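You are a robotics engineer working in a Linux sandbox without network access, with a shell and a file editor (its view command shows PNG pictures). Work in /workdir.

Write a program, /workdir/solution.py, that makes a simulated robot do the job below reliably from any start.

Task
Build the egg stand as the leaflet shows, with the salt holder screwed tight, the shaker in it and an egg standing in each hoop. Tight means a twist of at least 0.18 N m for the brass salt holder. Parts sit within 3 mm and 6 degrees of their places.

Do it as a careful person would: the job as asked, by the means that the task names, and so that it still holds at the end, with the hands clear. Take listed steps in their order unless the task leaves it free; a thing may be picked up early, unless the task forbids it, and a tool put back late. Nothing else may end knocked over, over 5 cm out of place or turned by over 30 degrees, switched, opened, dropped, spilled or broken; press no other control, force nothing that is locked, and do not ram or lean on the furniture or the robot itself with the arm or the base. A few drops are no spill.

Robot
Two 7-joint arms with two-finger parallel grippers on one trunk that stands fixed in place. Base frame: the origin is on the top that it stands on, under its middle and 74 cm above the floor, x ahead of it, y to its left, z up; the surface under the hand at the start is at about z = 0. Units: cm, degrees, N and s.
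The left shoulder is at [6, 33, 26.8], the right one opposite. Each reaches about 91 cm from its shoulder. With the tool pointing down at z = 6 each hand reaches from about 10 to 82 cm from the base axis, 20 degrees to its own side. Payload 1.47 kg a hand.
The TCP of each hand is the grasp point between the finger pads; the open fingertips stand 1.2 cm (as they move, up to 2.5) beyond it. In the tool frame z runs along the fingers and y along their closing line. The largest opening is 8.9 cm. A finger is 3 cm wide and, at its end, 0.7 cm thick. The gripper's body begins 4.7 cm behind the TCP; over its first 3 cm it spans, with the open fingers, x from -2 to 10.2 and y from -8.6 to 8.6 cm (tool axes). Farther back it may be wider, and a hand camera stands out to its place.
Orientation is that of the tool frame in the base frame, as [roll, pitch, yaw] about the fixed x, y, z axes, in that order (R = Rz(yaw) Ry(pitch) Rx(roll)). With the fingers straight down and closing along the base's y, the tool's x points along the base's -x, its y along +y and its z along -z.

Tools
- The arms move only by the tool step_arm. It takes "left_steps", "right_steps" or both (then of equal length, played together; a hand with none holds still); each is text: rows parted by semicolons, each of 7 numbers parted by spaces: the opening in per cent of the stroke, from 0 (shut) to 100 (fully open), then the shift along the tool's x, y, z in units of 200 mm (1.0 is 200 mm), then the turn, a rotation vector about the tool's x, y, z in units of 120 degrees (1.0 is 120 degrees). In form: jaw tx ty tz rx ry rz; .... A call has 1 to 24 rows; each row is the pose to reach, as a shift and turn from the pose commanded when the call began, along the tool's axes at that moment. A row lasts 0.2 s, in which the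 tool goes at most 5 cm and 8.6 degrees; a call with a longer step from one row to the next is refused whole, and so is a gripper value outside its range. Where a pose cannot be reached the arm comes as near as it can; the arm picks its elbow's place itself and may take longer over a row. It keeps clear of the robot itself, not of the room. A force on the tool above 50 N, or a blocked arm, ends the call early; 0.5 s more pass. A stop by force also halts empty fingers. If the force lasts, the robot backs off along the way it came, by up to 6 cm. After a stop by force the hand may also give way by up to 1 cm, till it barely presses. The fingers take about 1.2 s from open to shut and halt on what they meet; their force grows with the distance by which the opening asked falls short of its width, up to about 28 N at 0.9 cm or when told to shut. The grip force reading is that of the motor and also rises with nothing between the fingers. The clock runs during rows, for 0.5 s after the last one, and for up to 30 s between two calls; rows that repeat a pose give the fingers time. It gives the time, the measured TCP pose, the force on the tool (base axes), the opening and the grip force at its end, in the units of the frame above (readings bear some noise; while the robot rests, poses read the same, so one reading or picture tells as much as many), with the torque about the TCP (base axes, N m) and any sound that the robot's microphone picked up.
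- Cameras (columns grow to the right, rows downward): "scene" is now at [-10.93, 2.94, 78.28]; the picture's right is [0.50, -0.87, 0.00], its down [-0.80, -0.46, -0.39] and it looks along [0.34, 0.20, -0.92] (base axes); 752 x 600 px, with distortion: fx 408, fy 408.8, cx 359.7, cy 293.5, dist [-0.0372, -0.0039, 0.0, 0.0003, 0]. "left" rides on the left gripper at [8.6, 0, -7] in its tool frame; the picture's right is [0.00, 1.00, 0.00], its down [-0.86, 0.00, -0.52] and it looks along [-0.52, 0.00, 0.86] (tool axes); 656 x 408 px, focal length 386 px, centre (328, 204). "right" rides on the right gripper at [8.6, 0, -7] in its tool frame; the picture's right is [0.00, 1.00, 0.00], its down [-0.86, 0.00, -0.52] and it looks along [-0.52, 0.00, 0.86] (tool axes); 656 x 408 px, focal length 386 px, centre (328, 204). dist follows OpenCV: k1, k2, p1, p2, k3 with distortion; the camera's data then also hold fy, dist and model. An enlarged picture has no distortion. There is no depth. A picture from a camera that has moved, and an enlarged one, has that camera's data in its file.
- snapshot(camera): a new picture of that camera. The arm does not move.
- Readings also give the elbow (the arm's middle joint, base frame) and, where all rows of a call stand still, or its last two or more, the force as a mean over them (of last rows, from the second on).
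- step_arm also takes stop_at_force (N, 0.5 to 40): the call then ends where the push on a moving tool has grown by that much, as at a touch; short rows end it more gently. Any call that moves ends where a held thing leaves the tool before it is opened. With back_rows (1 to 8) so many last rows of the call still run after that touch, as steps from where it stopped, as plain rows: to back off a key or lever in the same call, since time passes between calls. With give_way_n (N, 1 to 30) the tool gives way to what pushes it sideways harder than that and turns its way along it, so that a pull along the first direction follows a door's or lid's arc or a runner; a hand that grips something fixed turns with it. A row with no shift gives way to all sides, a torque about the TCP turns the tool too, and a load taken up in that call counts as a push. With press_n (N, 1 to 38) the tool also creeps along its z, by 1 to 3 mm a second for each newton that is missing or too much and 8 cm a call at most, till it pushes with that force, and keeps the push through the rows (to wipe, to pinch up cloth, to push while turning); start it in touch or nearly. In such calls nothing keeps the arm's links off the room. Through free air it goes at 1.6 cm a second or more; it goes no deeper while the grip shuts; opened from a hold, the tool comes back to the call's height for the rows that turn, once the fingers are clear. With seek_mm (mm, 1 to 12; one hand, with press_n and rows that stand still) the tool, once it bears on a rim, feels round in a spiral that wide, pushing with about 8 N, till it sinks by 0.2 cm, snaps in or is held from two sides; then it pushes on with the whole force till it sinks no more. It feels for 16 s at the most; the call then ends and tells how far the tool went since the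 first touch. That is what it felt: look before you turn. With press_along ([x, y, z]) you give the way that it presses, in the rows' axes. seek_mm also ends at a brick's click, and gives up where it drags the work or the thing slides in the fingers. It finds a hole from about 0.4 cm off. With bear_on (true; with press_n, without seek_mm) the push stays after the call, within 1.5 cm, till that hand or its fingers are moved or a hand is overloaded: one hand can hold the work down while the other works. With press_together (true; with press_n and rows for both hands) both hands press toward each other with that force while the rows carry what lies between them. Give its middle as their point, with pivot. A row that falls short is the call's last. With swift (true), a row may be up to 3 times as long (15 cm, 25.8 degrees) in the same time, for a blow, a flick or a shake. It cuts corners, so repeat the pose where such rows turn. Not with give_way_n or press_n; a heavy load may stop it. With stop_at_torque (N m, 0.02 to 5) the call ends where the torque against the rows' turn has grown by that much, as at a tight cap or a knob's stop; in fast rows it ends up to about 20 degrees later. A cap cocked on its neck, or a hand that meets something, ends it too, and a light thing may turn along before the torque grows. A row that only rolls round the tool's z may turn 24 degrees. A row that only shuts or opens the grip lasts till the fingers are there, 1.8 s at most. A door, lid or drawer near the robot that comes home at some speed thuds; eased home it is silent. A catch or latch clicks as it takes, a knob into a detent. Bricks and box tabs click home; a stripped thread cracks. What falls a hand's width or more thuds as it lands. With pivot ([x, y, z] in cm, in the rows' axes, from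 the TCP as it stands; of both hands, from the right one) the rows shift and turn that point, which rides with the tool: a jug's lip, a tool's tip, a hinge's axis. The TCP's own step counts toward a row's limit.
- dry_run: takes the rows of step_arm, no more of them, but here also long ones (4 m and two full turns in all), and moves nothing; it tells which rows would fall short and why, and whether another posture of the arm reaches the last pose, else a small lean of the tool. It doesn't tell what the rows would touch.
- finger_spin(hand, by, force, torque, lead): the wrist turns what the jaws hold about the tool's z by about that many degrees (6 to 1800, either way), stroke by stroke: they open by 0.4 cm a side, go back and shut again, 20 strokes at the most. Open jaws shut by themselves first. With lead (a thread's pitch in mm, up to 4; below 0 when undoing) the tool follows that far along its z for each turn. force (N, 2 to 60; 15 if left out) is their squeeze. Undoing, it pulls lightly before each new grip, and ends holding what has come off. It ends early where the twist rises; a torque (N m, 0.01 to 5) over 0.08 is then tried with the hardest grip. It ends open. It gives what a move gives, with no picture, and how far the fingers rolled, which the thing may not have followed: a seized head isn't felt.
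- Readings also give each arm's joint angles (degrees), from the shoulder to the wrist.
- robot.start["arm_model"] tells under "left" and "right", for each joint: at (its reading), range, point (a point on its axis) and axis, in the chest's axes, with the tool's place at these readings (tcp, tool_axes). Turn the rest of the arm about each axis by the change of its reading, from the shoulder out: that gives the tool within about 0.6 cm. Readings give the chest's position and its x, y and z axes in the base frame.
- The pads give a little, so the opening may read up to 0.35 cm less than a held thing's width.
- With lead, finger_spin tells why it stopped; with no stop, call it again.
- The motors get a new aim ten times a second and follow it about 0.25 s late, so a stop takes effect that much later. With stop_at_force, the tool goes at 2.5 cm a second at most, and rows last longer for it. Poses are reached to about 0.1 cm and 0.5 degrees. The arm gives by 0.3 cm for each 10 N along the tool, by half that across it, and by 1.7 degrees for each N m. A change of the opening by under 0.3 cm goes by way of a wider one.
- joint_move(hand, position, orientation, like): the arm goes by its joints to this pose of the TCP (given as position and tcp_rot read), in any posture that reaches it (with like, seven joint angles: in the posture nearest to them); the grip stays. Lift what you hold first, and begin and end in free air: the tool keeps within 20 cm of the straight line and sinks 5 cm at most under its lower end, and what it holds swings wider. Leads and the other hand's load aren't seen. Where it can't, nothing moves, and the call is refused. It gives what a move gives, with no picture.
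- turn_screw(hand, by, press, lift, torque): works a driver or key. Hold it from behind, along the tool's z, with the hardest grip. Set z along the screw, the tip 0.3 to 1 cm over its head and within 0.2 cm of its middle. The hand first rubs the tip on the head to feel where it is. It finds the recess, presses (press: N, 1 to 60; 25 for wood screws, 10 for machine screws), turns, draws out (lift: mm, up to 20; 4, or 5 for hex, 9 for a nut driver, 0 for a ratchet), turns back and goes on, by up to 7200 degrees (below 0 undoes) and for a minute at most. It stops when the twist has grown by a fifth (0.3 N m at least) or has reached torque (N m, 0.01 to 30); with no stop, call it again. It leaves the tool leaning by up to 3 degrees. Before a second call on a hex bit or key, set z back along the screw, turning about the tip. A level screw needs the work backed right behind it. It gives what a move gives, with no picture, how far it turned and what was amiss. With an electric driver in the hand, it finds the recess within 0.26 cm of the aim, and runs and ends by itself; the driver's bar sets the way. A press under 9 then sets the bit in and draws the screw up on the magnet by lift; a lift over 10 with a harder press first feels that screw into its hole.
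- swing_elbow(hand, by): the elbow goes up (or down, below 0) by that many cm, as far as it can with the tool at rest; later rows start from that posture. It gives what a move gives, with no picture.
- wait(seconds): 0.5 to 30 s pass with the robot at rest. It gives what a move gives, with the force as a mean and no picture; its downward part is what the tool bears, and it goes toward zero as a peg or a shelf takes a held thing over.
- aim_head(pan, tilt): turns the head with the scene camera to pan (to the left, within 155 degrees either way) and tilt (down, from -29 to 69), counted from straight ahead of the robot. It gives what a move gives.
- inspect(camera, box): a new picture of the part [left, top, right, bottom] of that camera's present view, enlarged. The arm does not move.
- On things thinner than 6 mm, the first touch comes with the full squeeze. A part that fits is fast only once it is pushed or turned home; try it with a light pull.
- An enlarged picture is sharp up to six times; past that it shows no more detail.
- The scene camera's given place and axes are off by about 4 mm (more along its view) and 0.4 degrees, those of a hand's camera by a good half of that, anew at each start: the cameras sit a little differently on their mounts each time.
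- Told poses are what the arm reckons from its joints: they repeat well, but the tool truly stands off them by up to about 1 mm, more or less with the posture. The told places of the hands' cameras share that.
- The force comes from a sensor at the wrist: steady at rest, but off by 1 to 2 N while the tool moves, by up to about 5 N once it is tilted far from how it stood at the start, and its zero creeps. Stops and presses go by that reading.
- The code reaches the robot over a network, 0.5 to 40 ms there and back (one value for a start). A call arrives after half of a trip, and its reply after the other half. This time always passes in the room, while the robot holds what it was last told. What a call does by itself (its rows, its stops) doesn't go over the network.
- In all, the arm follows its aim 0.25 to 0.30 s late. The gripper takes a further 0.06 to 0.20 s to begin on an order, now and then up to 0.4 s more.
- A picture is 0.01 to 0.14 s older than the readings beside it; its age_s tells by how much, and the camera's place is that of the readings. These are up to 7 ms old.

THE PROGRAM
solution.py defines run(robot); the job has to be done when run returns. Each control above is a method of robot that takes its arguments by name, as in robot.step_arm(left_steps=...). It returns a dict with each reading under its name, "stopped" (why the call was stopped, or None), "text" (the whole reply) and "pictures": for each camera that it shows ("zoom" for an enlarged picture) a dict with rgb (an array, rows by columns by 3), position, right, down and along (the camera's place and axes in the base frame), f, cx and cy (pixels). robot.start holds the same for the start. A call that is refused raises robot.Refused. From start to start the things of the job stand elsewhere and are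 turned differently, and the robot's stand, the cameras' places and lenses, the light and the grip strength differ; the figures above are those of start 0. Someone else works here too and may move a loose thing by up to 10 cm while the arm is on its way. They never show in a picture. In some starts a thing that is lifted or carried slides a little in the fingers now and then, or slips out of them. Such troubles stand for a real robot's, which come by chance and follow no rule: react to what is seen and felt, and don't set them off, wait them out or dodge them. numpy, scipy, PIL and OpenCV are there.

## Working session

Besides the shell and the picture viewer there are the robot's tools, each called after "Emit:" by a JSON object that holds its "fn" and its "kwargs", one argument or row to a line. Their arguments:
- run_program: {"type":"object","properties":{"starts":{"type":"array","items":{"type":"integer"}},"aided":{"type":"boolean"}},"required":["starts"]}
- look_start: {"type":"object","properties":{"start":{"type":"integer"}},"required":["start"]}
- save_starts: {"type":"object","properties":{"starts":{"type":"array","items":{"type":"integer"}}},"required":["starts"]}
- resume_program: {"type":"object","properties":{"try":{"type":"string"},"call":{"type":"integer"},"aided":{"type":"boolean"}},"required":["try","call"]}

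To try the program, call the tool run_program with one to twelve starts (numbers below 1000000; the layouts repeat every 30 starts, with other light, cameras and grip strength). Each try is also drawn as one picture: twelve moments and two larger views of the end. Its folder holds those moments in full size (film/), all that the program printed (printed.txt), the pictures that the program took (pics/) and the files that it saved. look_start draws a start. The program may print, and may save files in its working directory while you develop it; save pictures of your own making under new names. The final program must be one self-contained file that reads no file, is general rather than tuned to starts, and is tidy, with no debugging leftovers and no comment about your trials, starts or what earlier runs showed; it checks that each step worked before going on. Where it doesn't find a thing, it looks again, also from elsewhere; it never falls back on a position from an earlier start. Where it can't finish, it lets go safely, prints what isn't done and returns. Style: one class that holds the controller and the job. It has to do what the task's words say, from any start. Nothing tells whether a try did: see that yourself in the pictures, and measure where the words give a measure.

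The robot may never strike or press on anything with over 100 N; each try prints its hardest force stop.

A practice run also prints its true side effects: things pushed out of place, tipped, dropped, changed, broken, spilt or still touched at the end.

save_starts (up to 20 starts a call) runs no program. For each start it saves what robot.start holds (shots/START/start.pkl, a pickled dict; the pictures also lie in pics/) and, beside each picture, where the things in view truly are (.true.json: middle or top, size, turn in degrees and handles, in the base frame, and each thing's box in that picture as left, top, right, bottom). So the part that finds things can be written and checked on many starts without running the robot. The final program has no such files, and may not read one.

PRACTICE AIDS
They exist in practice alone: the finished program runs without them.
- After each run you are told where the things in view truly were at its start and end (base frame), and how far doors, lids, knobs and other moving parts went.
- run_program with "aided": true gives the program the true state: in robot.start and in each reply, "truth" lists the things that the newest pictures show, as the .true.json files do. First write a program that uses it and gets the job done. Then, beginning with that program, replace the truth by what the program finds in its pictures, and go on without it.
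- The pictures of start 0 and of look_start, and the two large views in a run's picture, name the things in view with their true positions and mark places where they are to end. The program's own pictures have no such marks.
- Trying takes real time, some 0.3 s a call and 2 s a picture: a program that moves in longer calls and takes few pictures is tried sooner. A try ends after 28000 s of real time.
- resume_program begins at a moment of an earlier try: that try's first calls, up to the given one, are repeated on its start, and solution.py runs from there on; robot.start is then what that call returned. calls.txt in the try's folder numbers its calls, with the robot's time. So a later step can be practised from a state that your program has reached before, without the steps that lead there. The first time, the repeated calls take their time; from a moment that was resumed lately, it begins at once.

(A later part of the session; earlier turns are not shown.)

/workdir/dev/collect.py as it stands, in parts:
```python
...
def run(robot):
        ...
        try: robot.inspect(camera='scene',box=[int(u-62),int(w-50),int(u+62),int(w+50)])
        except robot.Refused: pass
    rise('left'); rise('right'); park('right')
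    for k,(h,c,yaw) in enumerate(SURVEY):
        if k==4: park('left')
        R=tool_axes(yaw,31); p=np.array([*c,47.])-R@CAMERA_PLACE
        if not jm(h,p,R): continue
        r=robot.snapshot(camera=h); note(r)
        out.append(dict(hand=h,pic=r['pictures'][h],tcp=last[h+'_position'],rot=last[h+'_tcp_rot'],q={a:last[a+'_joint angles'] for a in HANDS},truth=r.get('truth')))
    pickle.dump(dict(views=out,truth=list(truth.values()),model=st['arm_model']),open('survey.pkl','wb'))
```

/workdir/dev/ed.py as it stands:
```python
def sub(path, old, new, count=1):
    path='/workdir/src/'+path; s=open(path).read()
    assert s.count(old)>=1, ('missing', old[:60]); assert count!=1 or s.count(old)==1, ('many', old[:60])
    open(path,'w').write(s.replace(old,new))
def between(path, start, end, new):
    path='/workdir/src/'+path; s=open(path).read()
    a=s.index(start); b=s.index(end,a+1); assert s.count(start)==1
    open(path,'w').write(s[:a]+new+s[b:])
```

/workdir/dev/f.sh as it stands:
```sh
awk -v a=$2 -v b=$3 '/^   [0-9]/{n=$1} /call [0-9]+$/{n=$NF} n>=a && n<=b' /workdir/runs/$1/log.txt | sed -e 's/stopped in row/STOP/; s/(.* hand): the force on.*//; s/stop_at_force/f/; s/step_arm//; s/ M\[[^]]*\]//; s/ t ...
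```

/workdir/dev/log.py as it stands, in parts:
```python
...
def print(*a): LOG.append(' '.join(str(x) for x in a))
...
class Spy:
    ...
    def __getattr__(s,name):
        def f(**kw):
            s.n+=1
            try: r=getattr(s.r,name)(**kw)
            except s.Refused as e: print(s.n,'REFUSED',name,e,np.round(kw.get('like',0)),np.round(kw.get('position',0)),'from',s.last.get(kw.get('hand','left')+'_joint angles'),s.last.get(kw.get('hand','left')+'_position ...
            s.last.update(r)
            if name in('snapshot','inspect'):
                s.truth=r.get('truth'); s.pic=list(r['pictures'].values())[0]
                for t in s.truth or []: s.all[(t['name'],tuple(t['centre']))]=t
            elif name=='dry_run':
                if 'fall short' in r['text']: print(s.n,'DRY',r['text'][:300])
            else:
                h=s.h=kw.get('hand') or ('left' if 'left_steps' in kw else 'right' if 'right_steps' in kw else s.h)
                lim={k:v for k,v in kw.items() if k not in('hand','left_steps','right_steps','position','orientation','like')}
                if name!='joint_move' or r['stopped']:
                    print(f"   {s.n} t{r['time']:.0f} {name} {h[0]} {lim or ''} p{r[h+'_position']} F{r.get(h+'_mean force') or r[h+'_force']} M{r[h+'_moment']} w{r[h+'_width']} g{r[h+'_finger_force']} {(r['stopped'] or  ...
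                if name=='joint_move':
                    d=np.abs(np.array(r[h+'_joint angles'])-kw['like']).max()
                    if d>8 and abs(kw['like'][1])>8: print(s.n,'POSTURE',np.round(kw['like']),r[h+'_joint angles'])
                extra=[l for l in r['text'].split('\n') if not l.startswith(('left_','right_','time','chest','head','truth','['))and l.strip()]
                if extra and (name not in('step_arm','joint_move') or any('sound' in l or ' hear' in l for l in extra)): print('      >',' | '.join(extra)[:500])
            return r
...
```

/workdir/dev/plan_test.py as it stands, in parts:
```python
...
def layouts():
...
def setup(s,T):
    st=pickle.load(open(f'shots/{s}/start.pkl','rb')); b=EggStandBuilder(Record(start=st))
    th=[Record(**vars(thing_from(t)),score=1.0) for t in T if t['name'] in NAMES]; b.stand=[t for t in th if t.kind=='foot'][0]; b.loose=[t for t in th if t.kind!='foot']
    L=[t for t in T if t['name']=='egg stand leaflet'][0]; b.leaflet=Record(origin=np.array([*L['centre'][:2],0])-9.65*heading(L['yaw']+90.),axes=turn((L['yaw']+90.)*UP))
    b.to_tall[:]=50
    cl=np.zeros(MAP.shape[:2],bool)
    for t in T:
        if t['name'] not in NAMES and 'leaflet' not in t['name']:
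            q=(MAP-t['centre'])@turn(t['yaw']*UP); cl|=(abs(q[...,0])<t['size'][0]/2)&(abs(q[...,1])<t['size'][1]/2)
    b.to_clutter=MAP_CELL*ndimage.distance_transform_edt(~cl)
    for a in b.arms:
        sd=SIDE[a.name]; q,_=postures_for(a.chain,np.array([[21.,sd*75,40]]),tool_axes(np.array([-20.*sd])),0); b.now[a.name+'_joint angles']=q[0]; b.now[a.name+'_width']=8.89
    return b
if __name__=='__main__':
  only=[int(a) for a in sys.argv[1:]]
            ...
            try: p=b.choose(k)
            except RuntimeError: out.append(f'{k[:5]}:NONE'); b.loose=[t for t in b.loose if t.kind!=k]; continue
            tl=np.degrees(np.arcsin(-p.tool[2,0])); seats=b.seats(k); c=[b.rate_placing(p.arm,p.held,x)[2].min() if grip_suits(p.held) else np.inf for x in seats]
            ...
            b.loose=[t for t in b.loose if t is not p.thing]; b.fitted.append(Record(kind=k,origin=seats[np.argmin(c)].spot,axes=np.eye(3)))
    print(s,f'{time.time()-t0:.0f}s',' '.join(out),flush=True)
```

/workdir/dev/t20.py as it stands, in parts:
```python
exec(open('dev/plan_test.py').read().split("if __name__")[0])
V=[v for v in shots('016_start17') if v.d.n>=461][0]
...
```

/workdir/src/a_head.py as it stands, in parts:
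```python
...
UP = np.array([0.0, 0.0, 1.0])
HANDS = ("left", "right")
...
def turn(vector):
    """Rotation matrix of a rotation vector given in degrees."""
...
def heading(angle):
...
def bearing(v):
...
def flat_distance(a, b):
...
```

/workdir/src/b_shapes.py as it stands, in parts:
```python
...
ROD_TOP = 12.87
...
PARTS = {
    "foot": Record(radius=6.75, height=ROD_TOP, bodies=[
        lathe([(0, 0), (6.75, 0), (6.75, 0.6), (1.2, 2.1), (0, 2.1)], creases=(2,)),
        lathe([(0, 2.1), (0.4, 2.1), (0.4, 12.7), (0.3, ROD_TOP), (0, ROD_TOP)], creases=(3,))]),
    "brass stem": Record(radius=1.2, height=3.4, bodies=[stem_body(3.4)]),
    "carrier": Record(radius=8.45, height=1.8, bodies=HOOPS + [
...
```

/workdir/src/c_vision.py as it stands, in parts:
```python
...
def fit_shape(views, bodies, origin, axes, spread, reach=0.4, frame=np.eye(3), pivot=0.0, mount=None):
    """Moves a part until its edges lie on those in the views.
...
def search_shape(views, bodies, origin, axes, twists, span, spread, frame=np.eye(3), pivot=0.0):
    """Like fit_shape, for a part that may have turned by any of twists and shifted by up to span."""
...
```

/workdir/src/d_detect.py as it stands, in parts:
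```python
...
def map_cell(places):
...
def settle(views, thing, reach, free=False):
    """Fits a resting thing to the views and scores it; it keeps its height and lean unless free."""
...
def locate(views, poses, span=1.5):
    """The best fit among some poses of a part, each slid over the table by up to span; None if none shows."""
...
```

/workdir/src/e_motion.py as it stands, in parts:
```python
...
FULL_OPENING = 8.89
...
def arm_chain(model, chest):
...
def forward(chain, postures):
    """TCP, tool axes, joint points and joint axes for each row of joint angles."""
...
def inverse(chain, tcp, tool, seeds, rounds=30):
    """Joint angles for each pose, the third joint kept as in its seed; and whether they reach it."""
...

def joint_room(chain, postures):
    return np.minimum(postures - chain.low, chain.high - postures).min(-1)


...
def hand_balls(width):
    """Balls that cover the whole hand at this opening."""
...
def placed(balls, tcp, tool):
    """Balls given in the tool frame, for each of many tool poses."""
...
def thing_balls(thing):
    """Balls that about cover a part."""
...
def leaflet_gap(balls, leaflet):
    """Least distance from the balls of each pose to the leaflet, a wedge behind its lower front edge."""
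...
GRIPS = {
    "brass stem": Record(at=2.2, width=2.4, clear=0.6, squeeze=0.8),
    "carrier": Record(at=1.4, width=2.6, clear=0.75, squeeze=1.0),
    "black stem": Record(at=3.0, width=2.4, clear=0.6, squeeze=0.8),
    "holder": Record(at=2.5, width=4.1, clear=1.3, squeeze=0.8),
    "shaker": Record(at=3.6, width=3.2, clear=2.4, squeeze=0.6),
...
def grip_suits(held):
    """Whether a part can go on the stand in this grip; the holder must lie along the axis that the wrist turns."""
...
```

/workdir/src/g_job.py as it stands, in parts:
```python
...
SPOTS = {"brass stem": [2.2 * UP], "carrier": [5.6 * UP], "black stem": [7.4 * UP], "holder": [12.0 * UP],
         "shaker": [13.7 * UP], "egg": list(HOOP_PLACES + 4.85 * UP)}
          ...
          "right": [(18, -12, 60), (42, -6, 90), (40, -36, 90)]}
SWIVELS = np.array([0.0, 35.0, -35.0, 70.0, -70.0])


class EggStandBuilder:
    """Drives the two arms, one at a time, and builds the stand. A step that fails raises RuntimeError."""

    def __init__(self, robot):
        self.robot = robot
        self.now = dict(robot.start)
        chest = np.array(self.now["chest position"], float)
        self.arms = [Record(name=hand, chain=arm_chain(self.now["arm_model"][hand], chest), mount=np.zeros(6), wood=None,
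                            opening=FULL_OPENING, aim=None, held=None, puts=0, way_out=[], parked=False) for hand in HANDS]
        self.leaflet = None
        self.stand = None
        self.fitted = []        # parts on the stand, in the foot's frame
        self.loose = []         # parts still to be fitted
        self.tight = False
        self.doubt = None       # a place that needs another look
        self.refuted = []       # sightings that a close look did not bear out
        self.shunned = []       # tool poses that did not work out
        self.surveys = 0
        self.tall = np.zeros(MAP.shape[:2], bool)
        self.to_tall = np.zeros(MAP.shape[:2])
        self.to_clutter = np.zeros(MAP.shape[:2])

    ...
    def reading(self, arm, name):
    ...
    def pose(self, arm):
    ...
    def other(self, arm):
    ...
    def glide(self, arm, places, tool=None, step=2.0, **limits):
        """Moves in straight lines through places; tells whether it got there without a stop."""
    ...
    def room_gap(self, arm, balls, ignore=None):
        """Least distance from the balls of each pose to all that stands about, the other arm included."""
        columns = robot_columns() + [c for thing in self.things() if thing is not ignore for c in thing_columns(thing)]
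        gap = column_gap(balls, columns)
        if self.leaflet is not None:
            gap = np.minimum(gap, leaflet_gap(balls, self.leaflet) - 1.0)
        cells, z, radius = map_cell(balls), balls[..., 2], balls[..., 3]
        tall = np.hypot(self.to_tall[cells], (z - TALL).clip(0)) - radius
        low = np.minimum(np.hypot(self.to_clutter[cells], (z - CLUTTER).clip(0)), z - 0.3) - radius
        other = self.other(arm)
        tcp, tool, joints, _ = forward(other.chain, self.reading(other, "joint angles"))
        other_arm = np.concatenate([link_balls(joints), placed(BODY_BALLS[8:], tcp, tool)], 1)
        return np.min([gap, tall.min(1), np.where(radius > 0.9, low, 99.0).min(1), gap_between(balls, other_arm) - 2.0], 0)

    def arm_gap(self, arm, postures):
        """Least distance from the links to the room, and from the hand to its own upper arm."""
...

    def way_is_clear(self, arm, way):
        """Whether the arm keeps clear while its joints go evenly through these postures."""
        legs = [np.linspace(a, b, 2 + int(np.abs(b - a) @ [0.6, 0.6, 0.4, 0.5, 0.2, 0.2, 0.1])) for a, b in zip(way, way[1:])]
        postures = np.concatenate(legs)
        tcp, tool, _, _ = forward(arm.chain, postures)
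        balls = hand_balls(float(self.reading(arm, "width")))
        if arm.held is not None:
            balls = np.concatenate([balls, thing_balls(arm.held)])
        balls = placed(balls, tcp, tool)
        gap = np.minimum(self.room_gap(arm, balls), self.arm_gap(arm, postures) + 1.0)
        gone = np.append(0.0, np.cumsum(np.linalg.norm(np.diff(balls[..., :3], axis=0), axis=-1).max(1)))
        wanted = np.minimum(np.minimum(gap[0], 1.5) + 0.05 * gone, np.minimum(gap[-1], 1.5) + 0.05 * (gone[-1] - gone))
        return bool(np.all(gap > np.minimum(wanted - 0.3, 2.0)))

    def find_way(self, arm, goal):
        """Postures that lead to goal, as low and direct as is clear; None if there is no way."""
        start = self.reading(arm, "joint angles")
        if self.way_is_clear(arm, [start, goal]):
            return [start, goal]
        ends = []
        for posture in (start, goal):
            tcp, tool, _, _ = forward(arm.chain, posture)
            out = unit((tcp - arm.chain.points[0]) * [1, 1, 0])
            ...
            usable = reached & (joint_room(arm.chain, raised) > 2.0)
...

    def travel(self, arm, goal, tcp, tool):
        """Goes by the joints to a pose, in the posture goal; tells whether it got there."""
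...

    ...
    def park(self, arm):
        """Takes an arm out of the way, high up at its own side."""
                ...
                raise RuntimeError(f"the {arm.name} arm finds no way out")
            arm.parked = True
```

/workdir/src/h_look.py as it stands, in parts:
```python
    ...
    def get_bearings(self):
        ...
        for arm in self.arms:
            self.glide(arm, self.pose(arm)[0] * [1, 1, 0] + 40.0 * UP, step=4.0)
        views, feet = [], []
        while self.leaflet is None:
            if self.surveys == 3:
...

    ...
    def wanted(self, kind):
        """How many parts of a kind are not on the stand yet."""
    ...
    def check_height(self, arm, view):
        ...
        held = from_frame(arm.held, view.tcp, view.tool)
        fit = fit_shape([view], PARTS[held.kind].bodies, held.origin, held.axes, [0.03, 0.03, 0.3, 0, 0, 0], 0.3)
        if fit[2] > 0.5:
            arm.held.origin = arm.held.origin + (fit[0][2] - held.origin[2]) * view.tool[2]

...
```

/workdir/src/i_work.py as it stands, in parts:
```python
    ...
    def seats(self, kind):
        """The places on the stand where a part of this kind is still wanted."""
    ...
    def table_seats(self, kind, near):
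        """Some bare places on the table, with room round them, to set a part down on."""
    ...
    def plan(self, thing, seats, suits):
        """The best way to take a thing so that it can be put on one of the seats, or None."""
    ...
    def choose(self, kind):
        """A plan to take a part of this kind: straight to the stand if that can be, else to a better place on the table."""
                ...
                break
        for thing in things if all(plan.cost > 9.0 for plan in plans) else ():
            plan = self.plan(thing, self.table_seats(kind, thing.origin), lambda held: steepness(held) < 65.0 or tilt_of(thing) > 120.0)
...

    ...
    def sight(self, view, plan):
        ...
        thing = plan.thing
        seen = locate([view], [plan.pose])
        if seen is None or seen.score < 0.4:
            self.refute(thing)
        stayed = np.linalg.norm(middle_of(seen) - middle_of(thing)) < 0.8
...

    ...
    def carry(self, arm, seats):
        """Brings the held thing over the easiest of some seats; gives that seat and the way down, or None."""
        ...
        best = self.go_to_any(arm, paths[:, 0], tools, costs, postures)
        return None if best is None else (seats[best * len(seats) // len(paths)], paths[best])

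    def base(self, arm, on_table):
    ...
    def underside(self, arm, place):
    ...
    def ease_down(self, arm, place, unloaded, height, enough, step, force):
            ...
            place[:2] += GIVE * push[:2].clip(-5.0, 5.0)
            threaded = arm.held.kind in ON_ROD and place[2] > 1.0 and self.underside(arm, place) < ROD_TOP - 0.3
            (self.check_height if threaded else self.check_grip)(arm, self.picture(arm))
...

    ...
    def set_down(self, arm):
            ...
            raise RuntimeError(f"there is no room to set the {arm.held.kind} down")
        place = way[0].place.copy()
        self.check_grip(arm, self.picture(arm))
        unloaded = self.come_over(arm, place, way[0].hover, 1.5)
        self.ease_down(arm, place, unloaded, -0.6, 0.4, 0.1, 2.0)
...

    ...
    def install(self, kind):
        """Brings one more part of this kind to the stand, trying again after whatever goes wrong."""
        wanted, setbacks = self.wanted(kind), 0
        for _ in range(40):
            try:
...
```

```bash
cd /workdir && n=$(grep -n "HEIGHT" runs/016_start10/log.txt | head -3); echo "$n" | cut -c1-160; grep "PICK black" runs/016_start10/log.txt | cut -c1-150; bash dev/f.sh 016_start10 116 146; grep -c "" runs/016_start9/log.txt; N=30 python3 dev/sum.py 016_start9 016_start12
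```

```text
80:HEIGHT black stem [40.12 27.39 14.8 ] tilt 0.2 err [ 0.02 -0.11 -0.3 ] truetilt 1 moved [0.   0.   0.02]
84:HEIGHT black stem [40.14 27.39 14.77] tilt 0.1 err [-0.06 -0.01 -0.23] truetilt 1 moved [-0.   -0.   -0.01]
88:HEIGHT black stem [40.08 27.43 14.79] tilt 0.3 err [-0.02 -0.07 -0.31] truetilt 2 moved [ 0. -0.  0.]
PICK black stem [20.7  22.22 -0.01] right cost 1.1 tilt 0 yaw -89 q [ 75.  25.   0. 101.  -0.  54. -16.] cpu 1.0 call 102
 117 t234 r {'f': 6.0} p[40.16, 27.52, 20.44] F[0.3, 0.3, 0.2] w2.23 g16.3 
 118 t235 r {'f': 5.0} p[40.13, 27.5, 18.08] F[0.0, -0.1, 0.5] w2.23 g16.7 
grip black stem [40.14 27.38 15.7 ] tilt 0.5 err [-0.06 -0.02 -0.3 ] tt 0 moved [-0.02 0. 0.06] turned 0.4 True
 120 t236 r {'f': 5.0} p[40.11, 27.51, 18.16] F[0.2, 0.2, 0.1] w2.23 g16.3 
 121 t237 wait r {'seconds': 0.5} p[40.11, 27.52, 18.17] F[0.19, 0.15, 0.19] w2.23 g16.6 
 122 t241 r {'f': 6.0} p[40.1, 27.5, 17.18] F[0.1, -0.5, 0.4] w2.23 g16.4 STOP 16 
 123 t242 wait r {'seconds': 0.5} p[40.1, 27.53, 17.2] F[0.24, -0.33, 0.33] w2.23 g16.8 
HEIGHT black stem [40.12 27.39 14.8 ] tilt 0.2 err [ 0.02 -0.11 -0.3 ] tt 1 moved [0. 0. 0.02]
 125 t243 r {'f': 10.0} p[40.09, 27.57, 17.3] F[0.1, -0.1, 0.2] w2.23 g16.1 
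 126 t245 r {'f': 7.5} p[40.11, 27.52, 17.16] F[0.1, -0.6, 0.9] w2.23 g16.0 STOP 7 
 127 t246 wait r {'seconds': 0.5} p[40.12, 27.53, 17.16] F[0.23, -0.55, 0.6] w2.23 g16.2 
HEIGHT black stem [40.14 27.39 14.77] tilt 0.1 err [-0.06 -0.01 -0.23] tt 1 moved [-0. -0. -0.01]
 129 t247 r {'f': 10.0} p[39.97, 27.57, 17.27] F[0.2, -0.2, 0.6] w2.23 g15.5 
 130 t249 r {'f': 9.0} p[40.03, 27.57, 17.2] F[-1.1, -2.4, 6.6] w2.23 g16.3 
 131 t250 wait r {'seconds': 0.5} p[40.05, 27.56, 17.18] F[-0.71, -2.26, 6.44] w2.23 g16.3 
HEIGHT black stem [40.08 27.43 14.79] tilt 0.3 err [-0.02 -0.07 -0.31] tt 2 moved [ 0. -0. 0.]
 133 t251 r {'f': 10.0} p[40.02, 27.45, 16.78] F[0.1, 0.1, 0.7] w2.2 g16.0 
 134 t253 r {'f': 10.5} p[40.03, 27.42, 16.14] F[0.1, -0.1, 0.3] w2.2 g16.1 
 135 t254 wait r {'seconds': 0.5} p[40.03, 27.42, 16.13] F[0.12, -0.03, 0.28] w2.2 g15.8 
 136 t256 r {'f': 10.0} p[40.03, 27.49, 12.58] F[0.6, -0.2, 0.1] w2.12 g14.8 
 137 t260 r {'f': 5.0} p[40.05, 27.5, 11.86] F[0.0, -0.3, 1.2] w2.12 g14.2 STOP 14 
 138 t261 r p[40.05, 27.5, 11.86] F[0.02, -0.04, 0.57] w3.08 g0.1 
 139 t263 r p[40.07, 27.51, 20.41] F[0.1, 0.2, 0.4] w3.08 g0.0 
 140 t264 r p[39.51, 27.59, 22.01] F[0.0, 0.3, -0.6] w3.08 g0.2 
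stand foot [40.01 27.45 6.31] tilt 0.0 err [-0.19 0.15 -0.19] tt 0 yaw 23.5 True [('egg stand', 0, 102.0), ('egg carri', 0, -97.0)]
review 1 black stem [39.99 27.4 9.55] tilt 0.0 err [-0.21 0.1 -0.15] tt 0 sup 0.74 score 0.59
PICK holder [17.7 2.78 -0.02] right cost 1.5 tilt 0 yaw -133 q [ 72. -8. 0. 145. -0. 43. 24.] cpu 0.2 call 141
 142 t266 r p[39.53, 27.58, 22.24] F[0.16, 0.13, 0.41] w5.69 g0.0 
sight True holder [17.75 2.86 1.7 ] tilt 0.0 err [-0.05 -0.04 -0.1 ] tt 0 sup 0.75 score 0.82
542
== 016_start12 end t 679.3 cpu 76.923264389 roll 1450.0 tilts [1, 1, 2, 1, 1, 2] other 0 noway 0
   Setback: the carrier can't be taken where it was seen.
   LOOK AGAIN [ 39.82 -39. 0.82] call 67
   SIGHT refuted shaker [29.88 -1.03 3.17] tilt 0.0 err [ 6.48 -4.13 -0.03] truetilt 0
   Setback: the shaker is not where it was seen.
   LOOK AGAIN [29.88 -1.03 3.17] call 160
   REVIEW-BAD 3 shaker [ 36.66 -11.93 16.73] tilt 0.9 err [ 13.26 -15.03 13.53] truetilt 0 sup 0.28 score 0.00
   grip egg [ 44.94 -14.18 14.13] tilt 0.1 err [ 0.04 0.02 -0.07] truetilt 0 moved [-0.27 0.02 0.09] turned 0.0 True
   grip egg [43.85 -3.02 14. ] tilt 0.1 err [ 0.15 -0.02 -0. ] truetilt 2 moved [0.61 0.12 0.06] turned 0.0 True
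   grip egg [ 25.35 -13.31 14.16] tilt 0.2 err [ 0.05 -0.11 0.06] truetilt 1 moved [ 0.4 -0.13 0.05] turned 0.1 True
   REVIEW-BAD 1 egg [ 30.39 -12.06 7.74] tilt 1.6 err [-0.01 -0.16 0.04] truetilt 1 sup 0.92 score 0.19
   grip egg [ 39.46 -18.33 14.07] tilt 0.1 err [ 0.06 -0.13 0.07] truetilt 1 moved [-0.45 0.14 0.28] turned 0.1 True
== 016_start9 end t 1129.7 cpu 137.969685042 roll 1449.0 tilts [3, 2, 1, 1, 3, 2] other 0 noway 4
   review 1 brass stem [28.62 13.99 3.71] tilt 0.0 err [-0.18 0.09 -0.19] truetilt 0 sup 0.88 score 0.49
   black stem 110 t212 step_arm l {'stop_at_force': 6.0} p[29.34, 13.56, 17.23] F[-0.2, 0.4, 0.3] M[-0.01, 0.06, 0.0] w2.28 g17.8 stopped in row 10 (left hand): the
   PICK holder [ 7.47 -21.18 0. ] left cost 6.7 tilt -30 yaw -148 cpu 1.9 call 121
   CARRY [ 30. -18.75 0. ] table tilt -30 yaw -104 call 132
   holder 152 t275 step_arm l p[30.08, -18.6, 11.84] F[-0.2, 0.7, -0.1] M[-0.09, -0.02, -0.01] w3.32 g0.0 stopped in row 4 (left hand): the held thing left the
   Setback: the holder slipped out of the fingers.
   LOOK AGAIN [ 30.06 -18.59 7.92] call 152
   STUDY holder [ 30.3 -20.94 1.92] tilt 55.4 err [-0.1 -0.14 0.02] truetilt 56 score 0.67
   sight False holder [ 30.3 -20.94 1.92] tilt 55.4 err [-0.1 -0.14 0.02] truetilt 56 sup 0.70 score 0.67
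   PICK holder [ 30.16 -19.46 0.9 ] right cost 9.4 tilt 15 yaw -85 cpu 0.7 call 194
   CARRY [ 30. -21.25 0. ] table tilt -40 yaw -178 call 208
   grip shaker [28.33 13.82 20.76] tilt 0.0 err [ 0.03 -0.18 0.16] truetilt 0 moved [-0.14 0.13 0.33] turned 0.2 True
   REVIEW-BAD 1 egg [30.55 7.8 7.77] tilt 5.3 err [ 0.05 -0.2 0.07] truetilt 4 sup 0.92 score 0.95
   REVIEW-BAD 3 egg [30.45 7.91 7.69] tilt 5.0 err [-0.05 -0.09 -0.01] truetilt 4 sup 0.92 score 0.93
   394 REFUSED joint_move it found no way there; nothing moved [ 45. 35. 35. 98. -35. 41. -143.] [24. 28. 12.] from [35.3, -13.4, 34.5, 102.1, 5.1, 73.8, -170.8] [
   STUDY egg [25.72 31.46 3.16] tilt 3.0 err [-0.08 -0.14 -0.04] truetilt 0 score 0.81
   sight False egg [25.72 31.46 3.16] tilt 3.0 err [-0.08 -0.14 -0.04] truetilt 0 sup 0.67 score 0.81
   egg 424 t801 step_arm r {'stop_at_force': 2.5} p[32.99, 18.66, 9.04] F[-0.2, 1.0, 1.1] M[0.03, 0.02, 0.02] w4.36 g9.2 stopped in row 4 (right hand): the f
   434 REFUSED joint_move it found no way there; nothing moved [ 73. 52. 0. 69. 12. 30. -21.] [27. 42. 12.] from [68.1, 38.0, -0.7, 71.2, -10.8, 84.6, 143.5] [32.63, 1
   436 REFUSED joint_move it found no way there; nothing moved [ 74. 62. 0. 45. -31. 63. 79.] [36. 37. 12.] from [68.1, 38.0, -0.7, 71.2, -10.8, 84.6, 143.5] [32.63, 1
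   449 REFUSED joint_move it found no way there; nothing moved [ 74. 4. 0. 117. -8. 39. 15.] [23. 21. 24.] from [70.5, 29.0, -0.8, 85.5, 23.4, 41.4, 134.9] [26.41, 34
   egg 463 t860 step_arm r {'stop_at_force': 2.5} p[23.84, 8.8, 9.28] F[0.9, 0.6, 0.5] M[0.05, 0.02, 0.03] w4.36 g8.1 stopped in row 4 (right hand): the forc
   PICK egg [40.84 37.26 -0. ] left cost 6.6 tilt -15 yaw -128 cpu 1.2 call 471
   REVIEW-BAD 4 egg [24.35 9.48 7.72] tilt 4.4 err [-0.15 -0.02 0.02] truetilt 5 sup 0.90 score 0.88
   508 REFUSED joint_move it found no way there; nothing moved [ 82. 15. 0. 108. -29. 93. 145.] [24. -4. 20.] from [31.3, -43.7, 2.8, 152.2, 1.9, 71.4, 137.8] [27.51, 18
   PICK egg [24.44 9.28 4.87] right cost 6.1 tilt -15 yaw -260 cpu 1.2 call 508
   REVIEW-BAD 4 egg [30.53 7.76 7.72] tilt 5.6 err [-0.07 -0.14 0.02] truetilt 3 sup 0.82 score 0.87
   REVIEW-BAD 4 egg [33.02 18.34 7.62] tilt 4.1 err [-0.08 -0.06 -0.08] truetilt 1 sup 0.73 score 0.83
   REVIEW-BAD 1 egg [33.07 18.28 7.69] tilt 5.7 err [-0.03 -0.12 -0.01] truetilt 5 sup 0.93 score 0.95
   REVIEW-BAD 3 egg [33.02 18.25 7.78] tilt 6.7 err [-0.08 -0.15 0.08] truetilt 5 sup 0.82 score 0.89
```

```bash
cd /workdir && cp -r src /tmp/src_016 && python3 - <<'EOF'
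exec(open('dev/ed.py').read())
# other arm at its resting posture
sub('g_job.py','''        other = self.other(arm)
        tcp, tool, joints, _ = forward(other.chain, self.reading(other, "joint angles"))
''','''        tcp, tool, joints, _ = forward(self.other(arm).chain, self.other(arm).rest)
''')
sub('g_job.py','''the other arm included."""''','''the other arm at rest included."""''')
between('g_job.py','        self.arms = [Record(','        self.leaflet = None','''        self.arms = [Record(name=hand, chain=arm_chain(self.now["arm_model"][hand], chest), mount=np.zeros(6),
                            wood=None, opening=FULL_OPENING, aim=None, held=None, puts=0, way_out=[], parked=False,
                            rest=np.array(self.now[f"{hand}_joint angles"], float)) for hand in HANDS]
''')
sub('g_job.py','''            arm.parked = True''','''            arm.parked, arm.rest = True, self.reading(arm, "joint angles")''')
sub('h_look.py','''            self.glide(arm, self.pose(arm)[0] * [1, 1, 0] + 40.0 * UP, step=4.0)
''','''            self.glide(arm, self.pose(arm)[0] * [1, 1, 0] + 40.0 * UP, step=4.0)
            arm.rest = self.reading(arm, "joint angles")
''')
sub('g_job.py','''        self.surveys = 0
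''','''        self.surveys = 0
        self.detours = 0        # times that the part in work was set down on the table
''')
# wider search for a way
between('g_job.py','    def find_way(self, arm, goal):','    def travel(self','''    def retreats(self, arm, posture, shifts):
        """Clear postures near one, the tool shifted (outward, sideways, up), each with its distance."""
        tcp, tool, _, _ = forward(arm.chain, posture)
        places = tcp + shifts @ turn(bearing(tcp[0] - arm.chain.points[0]) * UP).T
        postures, reached = inverse(arm.chain, places, tool.repeat(len(places), 0), np.tile(posture, (len(places), 1)))
        usable = reached & (joint_room(arm.chain, postures) > 2.0)
        return [(0.0, [])] + [(np.linalg.norm(shift), [via]) for shift, via in zip(shifts[usable], postures[usable])
                              if self.way_is_clear(arm, [posture, via])]

    def find_way(self, arm, goal):
        """Postures that lead to goal, as low and direct as is clear; None if there is no way."""
        start = self.reading(arm, "joint angles")
        if self.way_is_clear(arm, [start, goal]):
            return [start, goal]
        for shifts in (RETREATS, SIDESTEPS):
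            ups, downs = (self.retreats(arm, posture, shifts) for posture in (start, goal))
            ways = sorted(((a + b, up + down) for a, up in ups for b, down in downs), key=lambda way: way[0])
            ways = [[start, *vias, goal] for _, vias in ways]
            ways += [[*way[:2], *map(folded, way[1:3]), *way[2:]] for way in ways if len(way) == 4]
            for way in ways:
                if self.way_is_clear(arm, way):
                    return way
        return None

''')
sub('g_job.py','''SWIVELS = np.array([0.0, 35.0, -35.0, 70.0, -70.0])
''','''SWIVELS = np.array([0.0, 35.0, -35.0, 70.0, -70.0])
# Shifts of the tool (outward from its shoulder, sideways, up) by which a way may begin and end.
RETREATS = np.array([(0, 0, 5), (0, 0, 11), (0, 0, 18), (0, 0, 27), (8, 0, 3), (8, 0, 12), (-8, 0, 12), (-8, 0, 22),
                     (12, 0, 27), (-16, 0, 30)], float)
SIDESTEPS = np.array([(0, 0, 14), (0, 0, 27), (4, 0, 14)]
                     + [(out, side, up) for out, up in ((0, 5), (6, 8), (3, 17)) for side in (-11, 11)], float)
''')
sub('e_motion.py','''def joint_room(chain, postures):''','''def folded(posture):
    """A high, compact posture with the same shoulder and hand turns."""
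    return np.array([posture[0], 0.0, 0.0, 110.0, 0.0, 70.0, posture[6]])


def joint_room(chain, postures):''')
# sight: also from the pose as planned
sub('i_work.py','''        seen = locate([view], [plan.pose])
        if seen is None or seen.score < 0.4:
''','''        fits = [settle([view], plan.pose, 0.45), locate([view], [plan.pose])]
        seen = max(filter(None, fits), key=lambda fit: fit.score)
        if seen.score < 0.4:
''')
# detours
sub('i_work.py','all(plan.cost > 9.0 for plan in plans)','all(plan.cost > 9.0 + 3.0 * self.detours for plan in plans)')
sub('i_work.py','''        wanted, setbacks = self.wanted(kind), 0
''','''        wanted, setbacks, self.detours = self.wanted(kind), 0, 0
''')
sub('i_work.py','''        place = way[0].place.copy()
''','''        place = way[0].place.copy()
        self.detours += 1
''')
sub('i_work.py','''        return None if best is None else (seats[best * len(seats) // len(paths)], paths[best])
''','''        if best is None:
            self.shunned += [(arm.name, paths[i, -1], tools[i]) for i in np.argsort(costs)[:5] if np.isfinite(costs[i])]
            return None
        return seats[best * len(seats) // len(paths)], paths[best]
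''')
# height of a threaded part
sub('h_look.py','''        fit = fit_shape([view], PARTS[held.kind].bodies, held.origin, held.axes, [0.03, 0.03, 0.3, 0, 0, 0], 0.3)
''','''        shape, spread = ([view], PARTS[held.kind].bodies, held.origin, held.axes), [0.03, 0.03, 0.3, 0, 0, 0]
        fit, slid = fit_shape(*shape, spread, 0.3), search_shape(*shape, [np.zeros(3)], 1.0, spread)
        fit = slid if slid[2] > fit[2] + 0.03 else fit
''')
sub('i_work.py','self.underside(arm, place) < ROD_TOP - 0.3','self.underside(arm, place) < ROD_TOP - 0.5')
EOF
cat > dev/plan_sim.py <<'EOF'
exec(open('dev/plan_test.py').read().split("if __name__")[0])
class Sim(EggStandBuilder):
    def travel(s,arm,goal,tcp,tool):
        way=s.find_way(arm,goal)
        if way is None: s.out.append('noway'); return False
        arm.parked=False; s.put_at(arm,goal); return True
    def put_at(s,arm,q):
        tcp,tool,_,_=forward(arm.chain,q); s.now[arm.name+'_joint angles']=np.array(q); s.now[arm.name+'_position']=tcp[0]; s.now[arm.name+'_tcp_rot']=Rotation.from_matrix(tool[0]).as_euler('xyz',degrees=True)
    def survey(s): pass
def simulate(s,T,seed):
    b=setup(s,T); b.__class__=Sim; b.out=out=[]; rng=np.random.default_rng(seed*100+s)
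    for a in b.arms: a.rest=b.now[a.name+'_joint angles']; a.parked=True; b.put_at(a,a.rest)
    if seed:
        for _ in range(200):
            p=b.stand.origin+rng.uniform(5,10)*heading(rng.uniform(0,360))
            if all(flat_distance(p,t.origin)>7.5+PARTS[t.kind].radius for t in b.loose) and b.to_clutter[map_cell(p)]>7.5 and leaflet_gap(np.array([[[*p[:2],0.,7.5]]]),b.leaflet)[0]>0: b.stand.origin=p; break
    out.append(f'foot {b.stand.origin[0]:.0f},{b.stand.origin[1]:.0f}')
    for k in SPOTS:
        tries=0; b.detours=0
        while b.wanted(k) and any(t.kind==k for t in b.loose):
            tries+=1
            if tries>12: out.append('STUCK'); return out
            try: p=b.choose(k)
            except RuntimeError: out.append(f'{k[:5]}:NONE'); return out
            arm=p.arm; b.park(b.other(arm)); b.now[arm.name+'_width']=p.opening
            if not b.travel(arm,p.posture,p.path[0],p.tool): b.shunned.append((arm.name,p.path[-1],p.tool)); continue
            arm.held=p.held; b.loose=[t for t in b.loose if t is not p.thing]; b.now[arm.name+'_width']=GRIPS[k].width
            way=b.carry(arm,b.seats(k)) if grip_suits(p.held) else None
            out.append(f'{k[:3]}{arm.name[0].upper()}{p.cost:.1f}')
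            if way is None:
                way=b.carry(arm,b.table_seats(k,b.pose(arm)[0])); out[-1]+='VIA'; b.detours+=1
                if way is None: out.append('NOROOM'); return out
                b.loose.append(Record(kind=k,origin=way[0].place,axes=p.thing.axes,score=1.0))
            else: b.fitted.append(Record(kind=k,origin=way[0].spot,axes=np.eye(3))); tries=0; b.detours=0
            arm.held=None
    return out
seeds=[int(a) for a in sys.argv[1].split(',')]; only=[int(a) for a in sys.argv[2:]]
for s,T in layouts():
    if only and s not in only: continue
    for seed in seeds:
        t0=time.time(); o=simulate(s,T,seed); print(s,seed,f'{time.time()-t0:.0f}s',' '.join(o),flush=True)
EOF
export OMP_NUM_THREADS=1; (timeout 560 python3 dev/plan_sim.py 0 > /tmp/ps0.txt 2>&1 & timeout 560 python3 dev/plan_sim.py 1 > /tmp/ps1.txt 2>&1; wait); cat /tmp/ps0.txt /tmp/ps1.txt | sed 's/egg//g'
```

```text
0 0 129s foot 24,10 braR3.3 carR2.8 blaR1.9 holL3.1 shaL2.6 R3.3 noway noway noway noway noway noway R2.5 L3.9 L4.3 noway noway noway noway noway L8.0 L8.5
1 0 21s foot 29,16 braR3.3 carR1.2 blaL3.2 holR7.3VIA holR1.3 shaR3.6 R2.7 L3.2 L3.2 R2.3 R2.5 L6.6
2 0 18s foot 35,18 braR2.8 carR1.7 blaL2.6 holL1.7 shaR2.1 R3.1 R1.7 R2.6 L3.1 L4.0 L6.4
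3 0 19s foot 35,-3 braR3.0 carL1.5 blaL1.6 holL0.5 shaR1.5 R1.9 R2.6 R1.9 R3.2 L2.2 L2.9
Traceback (most recent call last):
  File "/workdir/dev/plan_sim.py", line 41, in <module>
    t0=time.time(); o=simulate(s,T,seed); print(s,seed,f'{time.time()-t0:.0f}s',' '.join(o),flush=True)
                      ~~~~~~~~^^^^^^^^^^
  File "/workdir/dev/plan_sim.py", line 25, in simulate
    arm=p.arm; b.park(b.other(arm)); b.now[arm.name+'_width']=p.opening
               ~~~~~~^^^^^^^^^^^^^^
  File "job", line 259, in park
RuntimeError: the right arm finds no way out
0 1 63s foot 31,11 braR3.0 carL2.8 blaR2.4 holL2.7 shaL2.3 R2.2 noway noway noway noway noway noway noway R4.1 nowayVIA R2.2 L3.9 R2.2 L5.8 L8.6
1 1 39s foot 21,11 braR3.3 carR1.2 blaL3.4 holR7.0VIA holR0.6 noway noway shaR4.7 R1.6 L2.9 L2.6 R2.6 R2.5 L5.7
2 1 22s foot 30,15 braR2.9 carR1.7 blaL3.0 holL2.0 shaR2.1 R3.3 R1.8 R2.3 L2.8 L4.0 L7.3
3 1 19s foot 27,0 braR3.8 carL2.0 blaL1.6 holL0.9 shaR1.6 R1.9 L3.6 L2.2 R3.5 R2.5 L3.2
Traceback (most recent call last):
  File "/workdir/dev/plan_sim.py", line 41, in <module>
    t0=time.time(); o=simulate(s,T,seed); print(s,seed,f'{time.time()-t0:.0f}s',' '.join(o),flush=True)
                      ~~~~~~~~^^^^^^^^^^
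  File "/workdir/dev/plan_sim.py", line 25, in simulate
    arm=p.arm; b.park(b.other(arm)); b.now[arm.name+'_width']=p.opening
               ~~~~~~^^^^^^^^^^^^^^
  File "job", line 259, in park
RuntimeError: the right arm finds no way out
```

```bash
cd /workdir && cat > dev/t21.py <<'EOF'
exec(open('dev/plan_sim.py').read().split("seeds=[")[0])
def find_way(s,arm,goal):
    t0=time.time(); r=EggStandBuilder.find_way(s,arm,goal)
    if r is None:
        start=s.reading(arm,'joint angles'); print('NOWAY',arm.name,f'{time.time()-t0:.1f}s held',arm.held is not None)
        for q in (start,goal):
            tcp,tool,_,_=forward(arm.chain,q); balls=hand_balls(float(s.reading(arm,'width')))
            print('   ',q.round(),tcp[0].round(1),'z',tool[0,:,2].round(2),'gap',s.room_gap(arm,placed(balls,tcp,tool)).round(1),s.arm_gap(arm,q).round(1),[len(s.retreats(arm,q,sh))-1 for sh in (RETREATS,SIDESTEPS)])
    return r
Sim.find_way=find_way
L=dict(layouts())
for s,seed in ((4,0),(0,0)):
    try: print(' '.join(simulate(s,L[s],seed)))
    except RuntimeError as e: print(e)
EOF
OMP_NUM_THREADS=1 python3 dev/t21.py
```

```text
NOWAY right 0.3s held False
    [  58.   57.    0.   42.    9.   94. -145.] [36.6 24.1 15.5] z [-0.24 -0.1  -0.97] gap [1.2] [17.9] [0, 0]
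    [-70.  -5.   0.  94.   0.  91.  90.] [ 21. -75.  40.] z [ 0.  0. -1.] gap [39.4] [28.9] [4, 5]
NOWAY right 0.2s held False
    [  58.   57.    0.   42.    9.   94. -145.] [36.6 24.1 15.5] z [-0.24 -0.1  -0.97] gap [1.2] [17.9] [0, 0]
    [-71. -14.   0.  89.   0. 105.  19.] [ 18. -68.  48.] z [ 0. -0. -1.] gap [46.6] [29.4] [4, 2]
NOWAY right 0.3s held False
    [  58.   57.    0.   42.    9.   94. -145.] [36.6 24.1 15.5] z [-0.24 -0.1  -0.97] gap [1.2] [17.9] [0, 0]
    [-62.  -7.   0.  90.   0.  97.  78.] [ 26. -70.  44.] z [ 0. -0. -1.] gap [42.6] [29.3] [4, 4]
the right arm finds no way out
NOWAY right 5.7s held False
    [  56.   17.    0.  107.   16.   62. -119.] [30.4 12.7 15.5] z [-0.25  0.06 -0.97] gap [1.3] [17.3] [8, 7]
    [ 25.  26.  70. 128. -25.  33. -24.] [ 0.2 17.3 12. ] z [-0.18  0.18 -0.97] gap [2.1] [1.9] [4, 6]
NOWAY right 2.6s held False
    [  56.   17.    0.  107.   16.   62. -119.] [30.4 12.7 15.5] z [-0.25  0.06 -0.97] gap [1.3] [17.3] [8, 7]
    [  50.   16.   35.  123.   31.   43. -104.] [ 3.  17.7 12.1] z [-0.48  0.13 -0.87] gap [1.1] [4.6] [4, 1]
NOWAY right 6.9s held False
    [  56.   17.    0.  107.   16.   62. -119.] [30.4 12.7 15.5] z [-0.25  0.06 -0.97] gap [1.3] [17.3] [8, 7]
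    [150.  64. -70.  76.  32.  91. 114.] [-5.1 21.  12.1] z [ 0.43 -0.25 -0.87] gap [2.2] [1.] [5, 3]
NOWAY right 1.9s held False
    [  56.   17.    0.  107.   16.   62. -119.] [30.4 12.7 15.5] z [-0.25  0.06 -0.97] gap [1.3] [17.3] [8, 7]
    [ 50.  16.  35. 123.  31.  43.  76.] [ 3.  17.7 12.1] z [-0.48  0.13 -0.87] gap [1.] [4.6] [4, 1]
NOWAY right 9.0s held False
    [  56.   17.    0.  107.   16.   62. -119.] [30.4 12.7 15.5] z [-0.25  0.06 -0.97] gap [1.3] [17.3] [8, 7]
    [149.  57. -35.  77. -21.  87. 127.] [-10.5  18.8  10. ] z [ 0.87 -0.   -0.5 ] gap [8.6] [6.5] [7, 7]
NOWAY right 5.5s held False
    [  56.   17.    0.  107.   16.   62. -119.] [30.4 12.7 15.5] z [-0.25  0.06 -0.97] gap [1.3] [17.3] [8, 7]
    [150.  64. -70.  76.  32.  91. -66.] [-5.1 21.  12.1] z [ 0.43 -0.25 -0.87] gap [2.2] [1.] [5, 3]
NOWAY right 8.8s held False
    [-70.  -5.   0.  94.   0.  91.  90.] [ 21. -75.  40.] z [ 0. -0. -1.] gap [41.] [28.9] [4, 5]
    [167.  54. -70. 101.  22.  66. -86.] [-5.7 18.8 12.1] z [ 0.5  -0.   -0.87] gap [5.3] [2.5] [6, 9]
NOWAY right 5.2s held False
    [-70.  -5.   0.  94.   0.  91.  90.] [ 21. -75.  40.] z [ 0. -0. -1.] gap [41.] [28.9] [4, 5]
    [ 25.  26.  70. 128. -25.  33. -24.] [ 0.2 17.3 12. ] z [-0.18  0.18 -0.97] gap [2.1] [1.9] [4, 6]
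NOWAY right 8.6s held False
    [-70.  -5.   0.  94.   0.  91.  90.] [ 21. -75.  40.] z [ 0. -0. -1.] gap [41.] [28.9] [4, 5]
    [167.  54. -70. 101.  22.  66.  94.] [-5.7 18.8 12.1] z [ 0.5  -0.   -0.87] gap [3.] [2.5] [5, 9]
NOWAY left 2.2s held False
    [-70.  -5.   0.  94.   0.  91.  90.] [21. 75. 40.] z [-0. -0. -1.] gap [41.] [28.9] [4, 5]
    [ 54. -49.  70. 151.  30.  84. 136.] [-4.4 15.7 12.1] z [ 0.35  0.35 -0.87] gap [3.7] [5.3] [2, 1]
NOWAY right 2.2s held False
    [-70.  -5.   0.  94.   0.  91.  90.] [ 21. -75.  40.] z [ 0. -0. -1.] gap [41.] [28.9] [4, 5]
    [ 50.  16.  35. 123.  31.  43.  76.] [ 3.  17.7 12.1] z [-0.48  0.13 -0.87] gap [1.] [4.6] [4, 1]
foot 24,10 braR3.3 carR2.8 blaR1.9 holL3.1 shaL2.6 eggR3.3 noway noway noway noway noway noway eggR2.5 eggL3.9 eggL4.3 noway noway noway noway noway eggL8.0 eggL8.5
```

```bash
cd /workdir && python3 - <<'EOF'
exec(open('dev/ed.py').read())
between('g_job.py','    def way_is_clear(self','    def travel(self','''    def way_is_clear(self, arm, way, widening=0.05):
        """Whether the arm keeps clear while its joints go evenly through these postures.

        The room asked for is that at the way's ends, and grows by widening for each cm from them.
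        """
        legs = [np.linspace(a, b, 2 + int(np.abs(b - a) @ JOINT_SWEEP)) for a, b in zip(way, way[1:])]
        postures = np.concatenate(legs)
        tcp, tool, _, _ = forward(arm.chain, postures)
        balls = hand_balls(float(self.reading(arm, "width")))
        if arm.held is not None:
            balls = np.concatenate([balls, thing_balls(arm.held)])
        balls = placed(balls, tcp, tool)
        gap = np.minimum(self.room_gap(arm, balls), self.arm_gap(arm, postures) + 1.0)
        gone = np.append(0.0, np.cumsum(np.linalg.norm(np.diff(balls[..., :3], axis=0), axis=-1).max(1)))
        wanted = np.minimum(min(gap[0], 1.5) + widening * gone, min(gap[-1], 1.5) + widening * (gone[-1] - gone))
        return bool(np.all(gap > np.minimum(wanted - 0.3, 2.0)))

    def retreats(self, arm, posture):
        """The clear ways of one step from a posture, each with its length, and that of no step."""
        vias, usable = shifted_postures(arm.chain, posture, RETREATS)
        return [(0.0, [])] + [(np.linalg.norm(shift), [via]) for shift, via in zip(RETREATS[usable], vias[usable])
                              if self.way_is_clear(arm, [posture, via])]

    def find_way(self, arm, goal):
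        """Postures that lead to goal, as low and direct as is clear; None if there is no way."""
        start = self.reading(arm, "joint angles")
        if self.way_is_clear(arm, [start, goal]):
            return [start, goal]
        ups, downs = (self.retreats(arm, posture) for posture in (start, goal))
        for _, vias in sorted(((a + b, up + down) for a, up in ups for b, down in downs), key=lambda way: way[0]):
            if self.way_is_clear(arm, [start, *vias, goal]):
                return [start, *vias, goal]
        return self.explore(arm, start, goal)

    def explore(self, arm, start, goal):
        """Grows ways from both ends by steps of chance, mostly upward, till two of them can be joined."""
        chance, trees = np.random.default_rng(len(self.shunned)), ([[start]], [[goal]])
        for _ in range(250):
            side = int(len(trees[0]) * chance.uniform(0.5, 2.0) > len(trees[1]))
            way = trees[side][chance.integers(len(trees[side]))]
            toward = (trees[1 - side][0][0] - way[-1]) * chance.uniform(0.0, 0.5, 7) * (len(way) > 1)
            shift = chance.uniform([-10.0, -10.0, 0.0], [10.0, 10.0, 16.0], (1, 3))
            (via,), (usable,) = shifted_postures(arm.chain, way[-1] + toward, shift)
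            if usable and self.way_is_clear(arm, [*way, via], 0.015):
                trees[side].append([*way, via])
                for rest in sorted(trees[1 - side], key=lambda rest: np.abs(rest[-1] - via) @ JOINT_SWEEP)[:2]:
                    whole = [*way, via, *rest[::-1]][::1 - 2 * side]
                    if self.way_is_clear(arm, [via, rest[-1]]) and self.way_is_clear(arm, whole, 0.015):
                        return whole
        return None

''')
between('g_job.py','SIDESTEPS =','class EggStand','''JOINT_SWEEP = np.array([0.6, 0.6, 0.4, 0.5, 0.2, 0.2, 0.1])


''')
between('e_motion.py','def folded(','def joint_room','''def shifted_postures(chain, posture, shifts):
    """Postures with the tool shifted (outward from the shoulder, sideways, up), and whether each can be used."""
    tcp, tool, _, _ = forward(chain, posture)
    places = tcp + shifts @ turn(bearing(tcp[0] - chain.points[0]) * UP).T
    postures, reached = inverse(chain, places, tool.repeat(len(places), 0), np.tile(posture, (len(places), 1)))
    handy = (places[:, 0] > -12.0) & (places[:, 0] < 62.0) & (places[:, 2] < 62.0) & (tool[0, 2, 2] < -0.3)
    return postures, reached & handy & (joint_room(chain, postures) > 2.0)


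''')
EOF
sed -i 's/,\[len(s.retreats(arm,q,sh))-1 for sh in (RETREATS,SIDESTEPS)\]/,len(s.retreats(arm,q))-1/' dev/t21.py
cat >> dev/t21.py <<'EOF'
EOF
python3 - <<'EOF'
s=open('/workdir/dev/t21.py').read()
s=s.replace("Sim.find_way=find_way","""Sim.find_way=find_way
def explore(s,arm,a,b):
    t0=time.time(); r=EggStandBuilder.explore(s,arm,a,b)
    if r is not None: print('explored',f'{time.time()-t0:.1f}s',[tuple(int(x) for x in forward(arm.chain,q)[0][0]) for q in r])
    return r
Sim.explore=explore""").replace("((4,0),(0,0))","((4,0),(0,0),(0,1),(1,1))")
open('/workdir/dev/t21.py','w').write(s)
EOF
OMP_NUM_THREADS=1 python3 dev/t21.py
```

```text
explored 0.4s [(36, 24, 15), (44, 18, 17), (49, 0, 24), (22, -66, 54), (21, -75, 40)]
foot 35,18 braL3.4 carR2.0 blaR1.8 holL2.6 shaR1.5 eggL2.1 eggR3.5 eggR1.9 eggL3.3 eggL4.7 eggL9.0
NOWAY right 10.6s held False
    [  56.   17.    0.  107.   16.   62. -119.] [30.4 12.7 15.5] z [-0.25  0.06 -0.97] gap [1.3] [17.3] 8
    [ 25.  26.  70. 128. -25.  33. -24.] [ 0.2 17.3 12. ] z [-0.18  0.18 -0.97] gap [2.1] [1.9] 4
explored 2.1s [(30, 12, 15), (37, 9, 25), (27, 10, 26), (29, 4, 26), (2, 8, 19), (10, 12, 17), (-1, 12, 16), (2, 17, 12)]
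foot 24,10 braR3.3 carR2.8 blaR1.9 holL3.1 shaL2.6 eggR3.3 noway eggR3.4 eggR2.6 eggL4.1 eggL5.9 eggL8.5
NOWAY right 7.4s held False
    [ 49.   7.   0. 124.  19.  43. -71.] [36.2  7.6 15.5] z [-0.08  0.25 -0.97] gap [1.3] [16.1] 6
    [ 25.  26.  70. 128. -25.  33. -24.] [ 0.2 17.3 12. ] z [-0.18  0.18 -0.97] gap [2.1] [1.9] 4
explored 0.4s [(36, 7, 15), (42, 3, 25), (10, 4, 28), (-1, 12, 16), (2, 17, 12)]
foot 31,11 braR3.0 carL2.8 blaR2.4 holL2.7 shaL2.3 eggR2.2 noway eggR3.2 eggR2.3 eggL3.9 eggL5.4 eggL8.6
explored 2.9s [(21, 11, 19), (26, 11, 23), (24, 15, 31), (33, 12, 39), (36, 12, 23), (39, 20, 17), (27, 31, 22), (19, 41, 13)]
explored 0.4s [(19, 41, 13), (28, 37, 15), (34, 6, 49), (29, 3, 30), (24, 9, 23)]
foot 21,11 braR3.3 carR1.2 blaL3.4 holR7.0VIA holR0.6 shaR3.7 eggR1.6 eggL2.9 eggL2.6 eggR2.6 eggR2.5 eggL5.7
```

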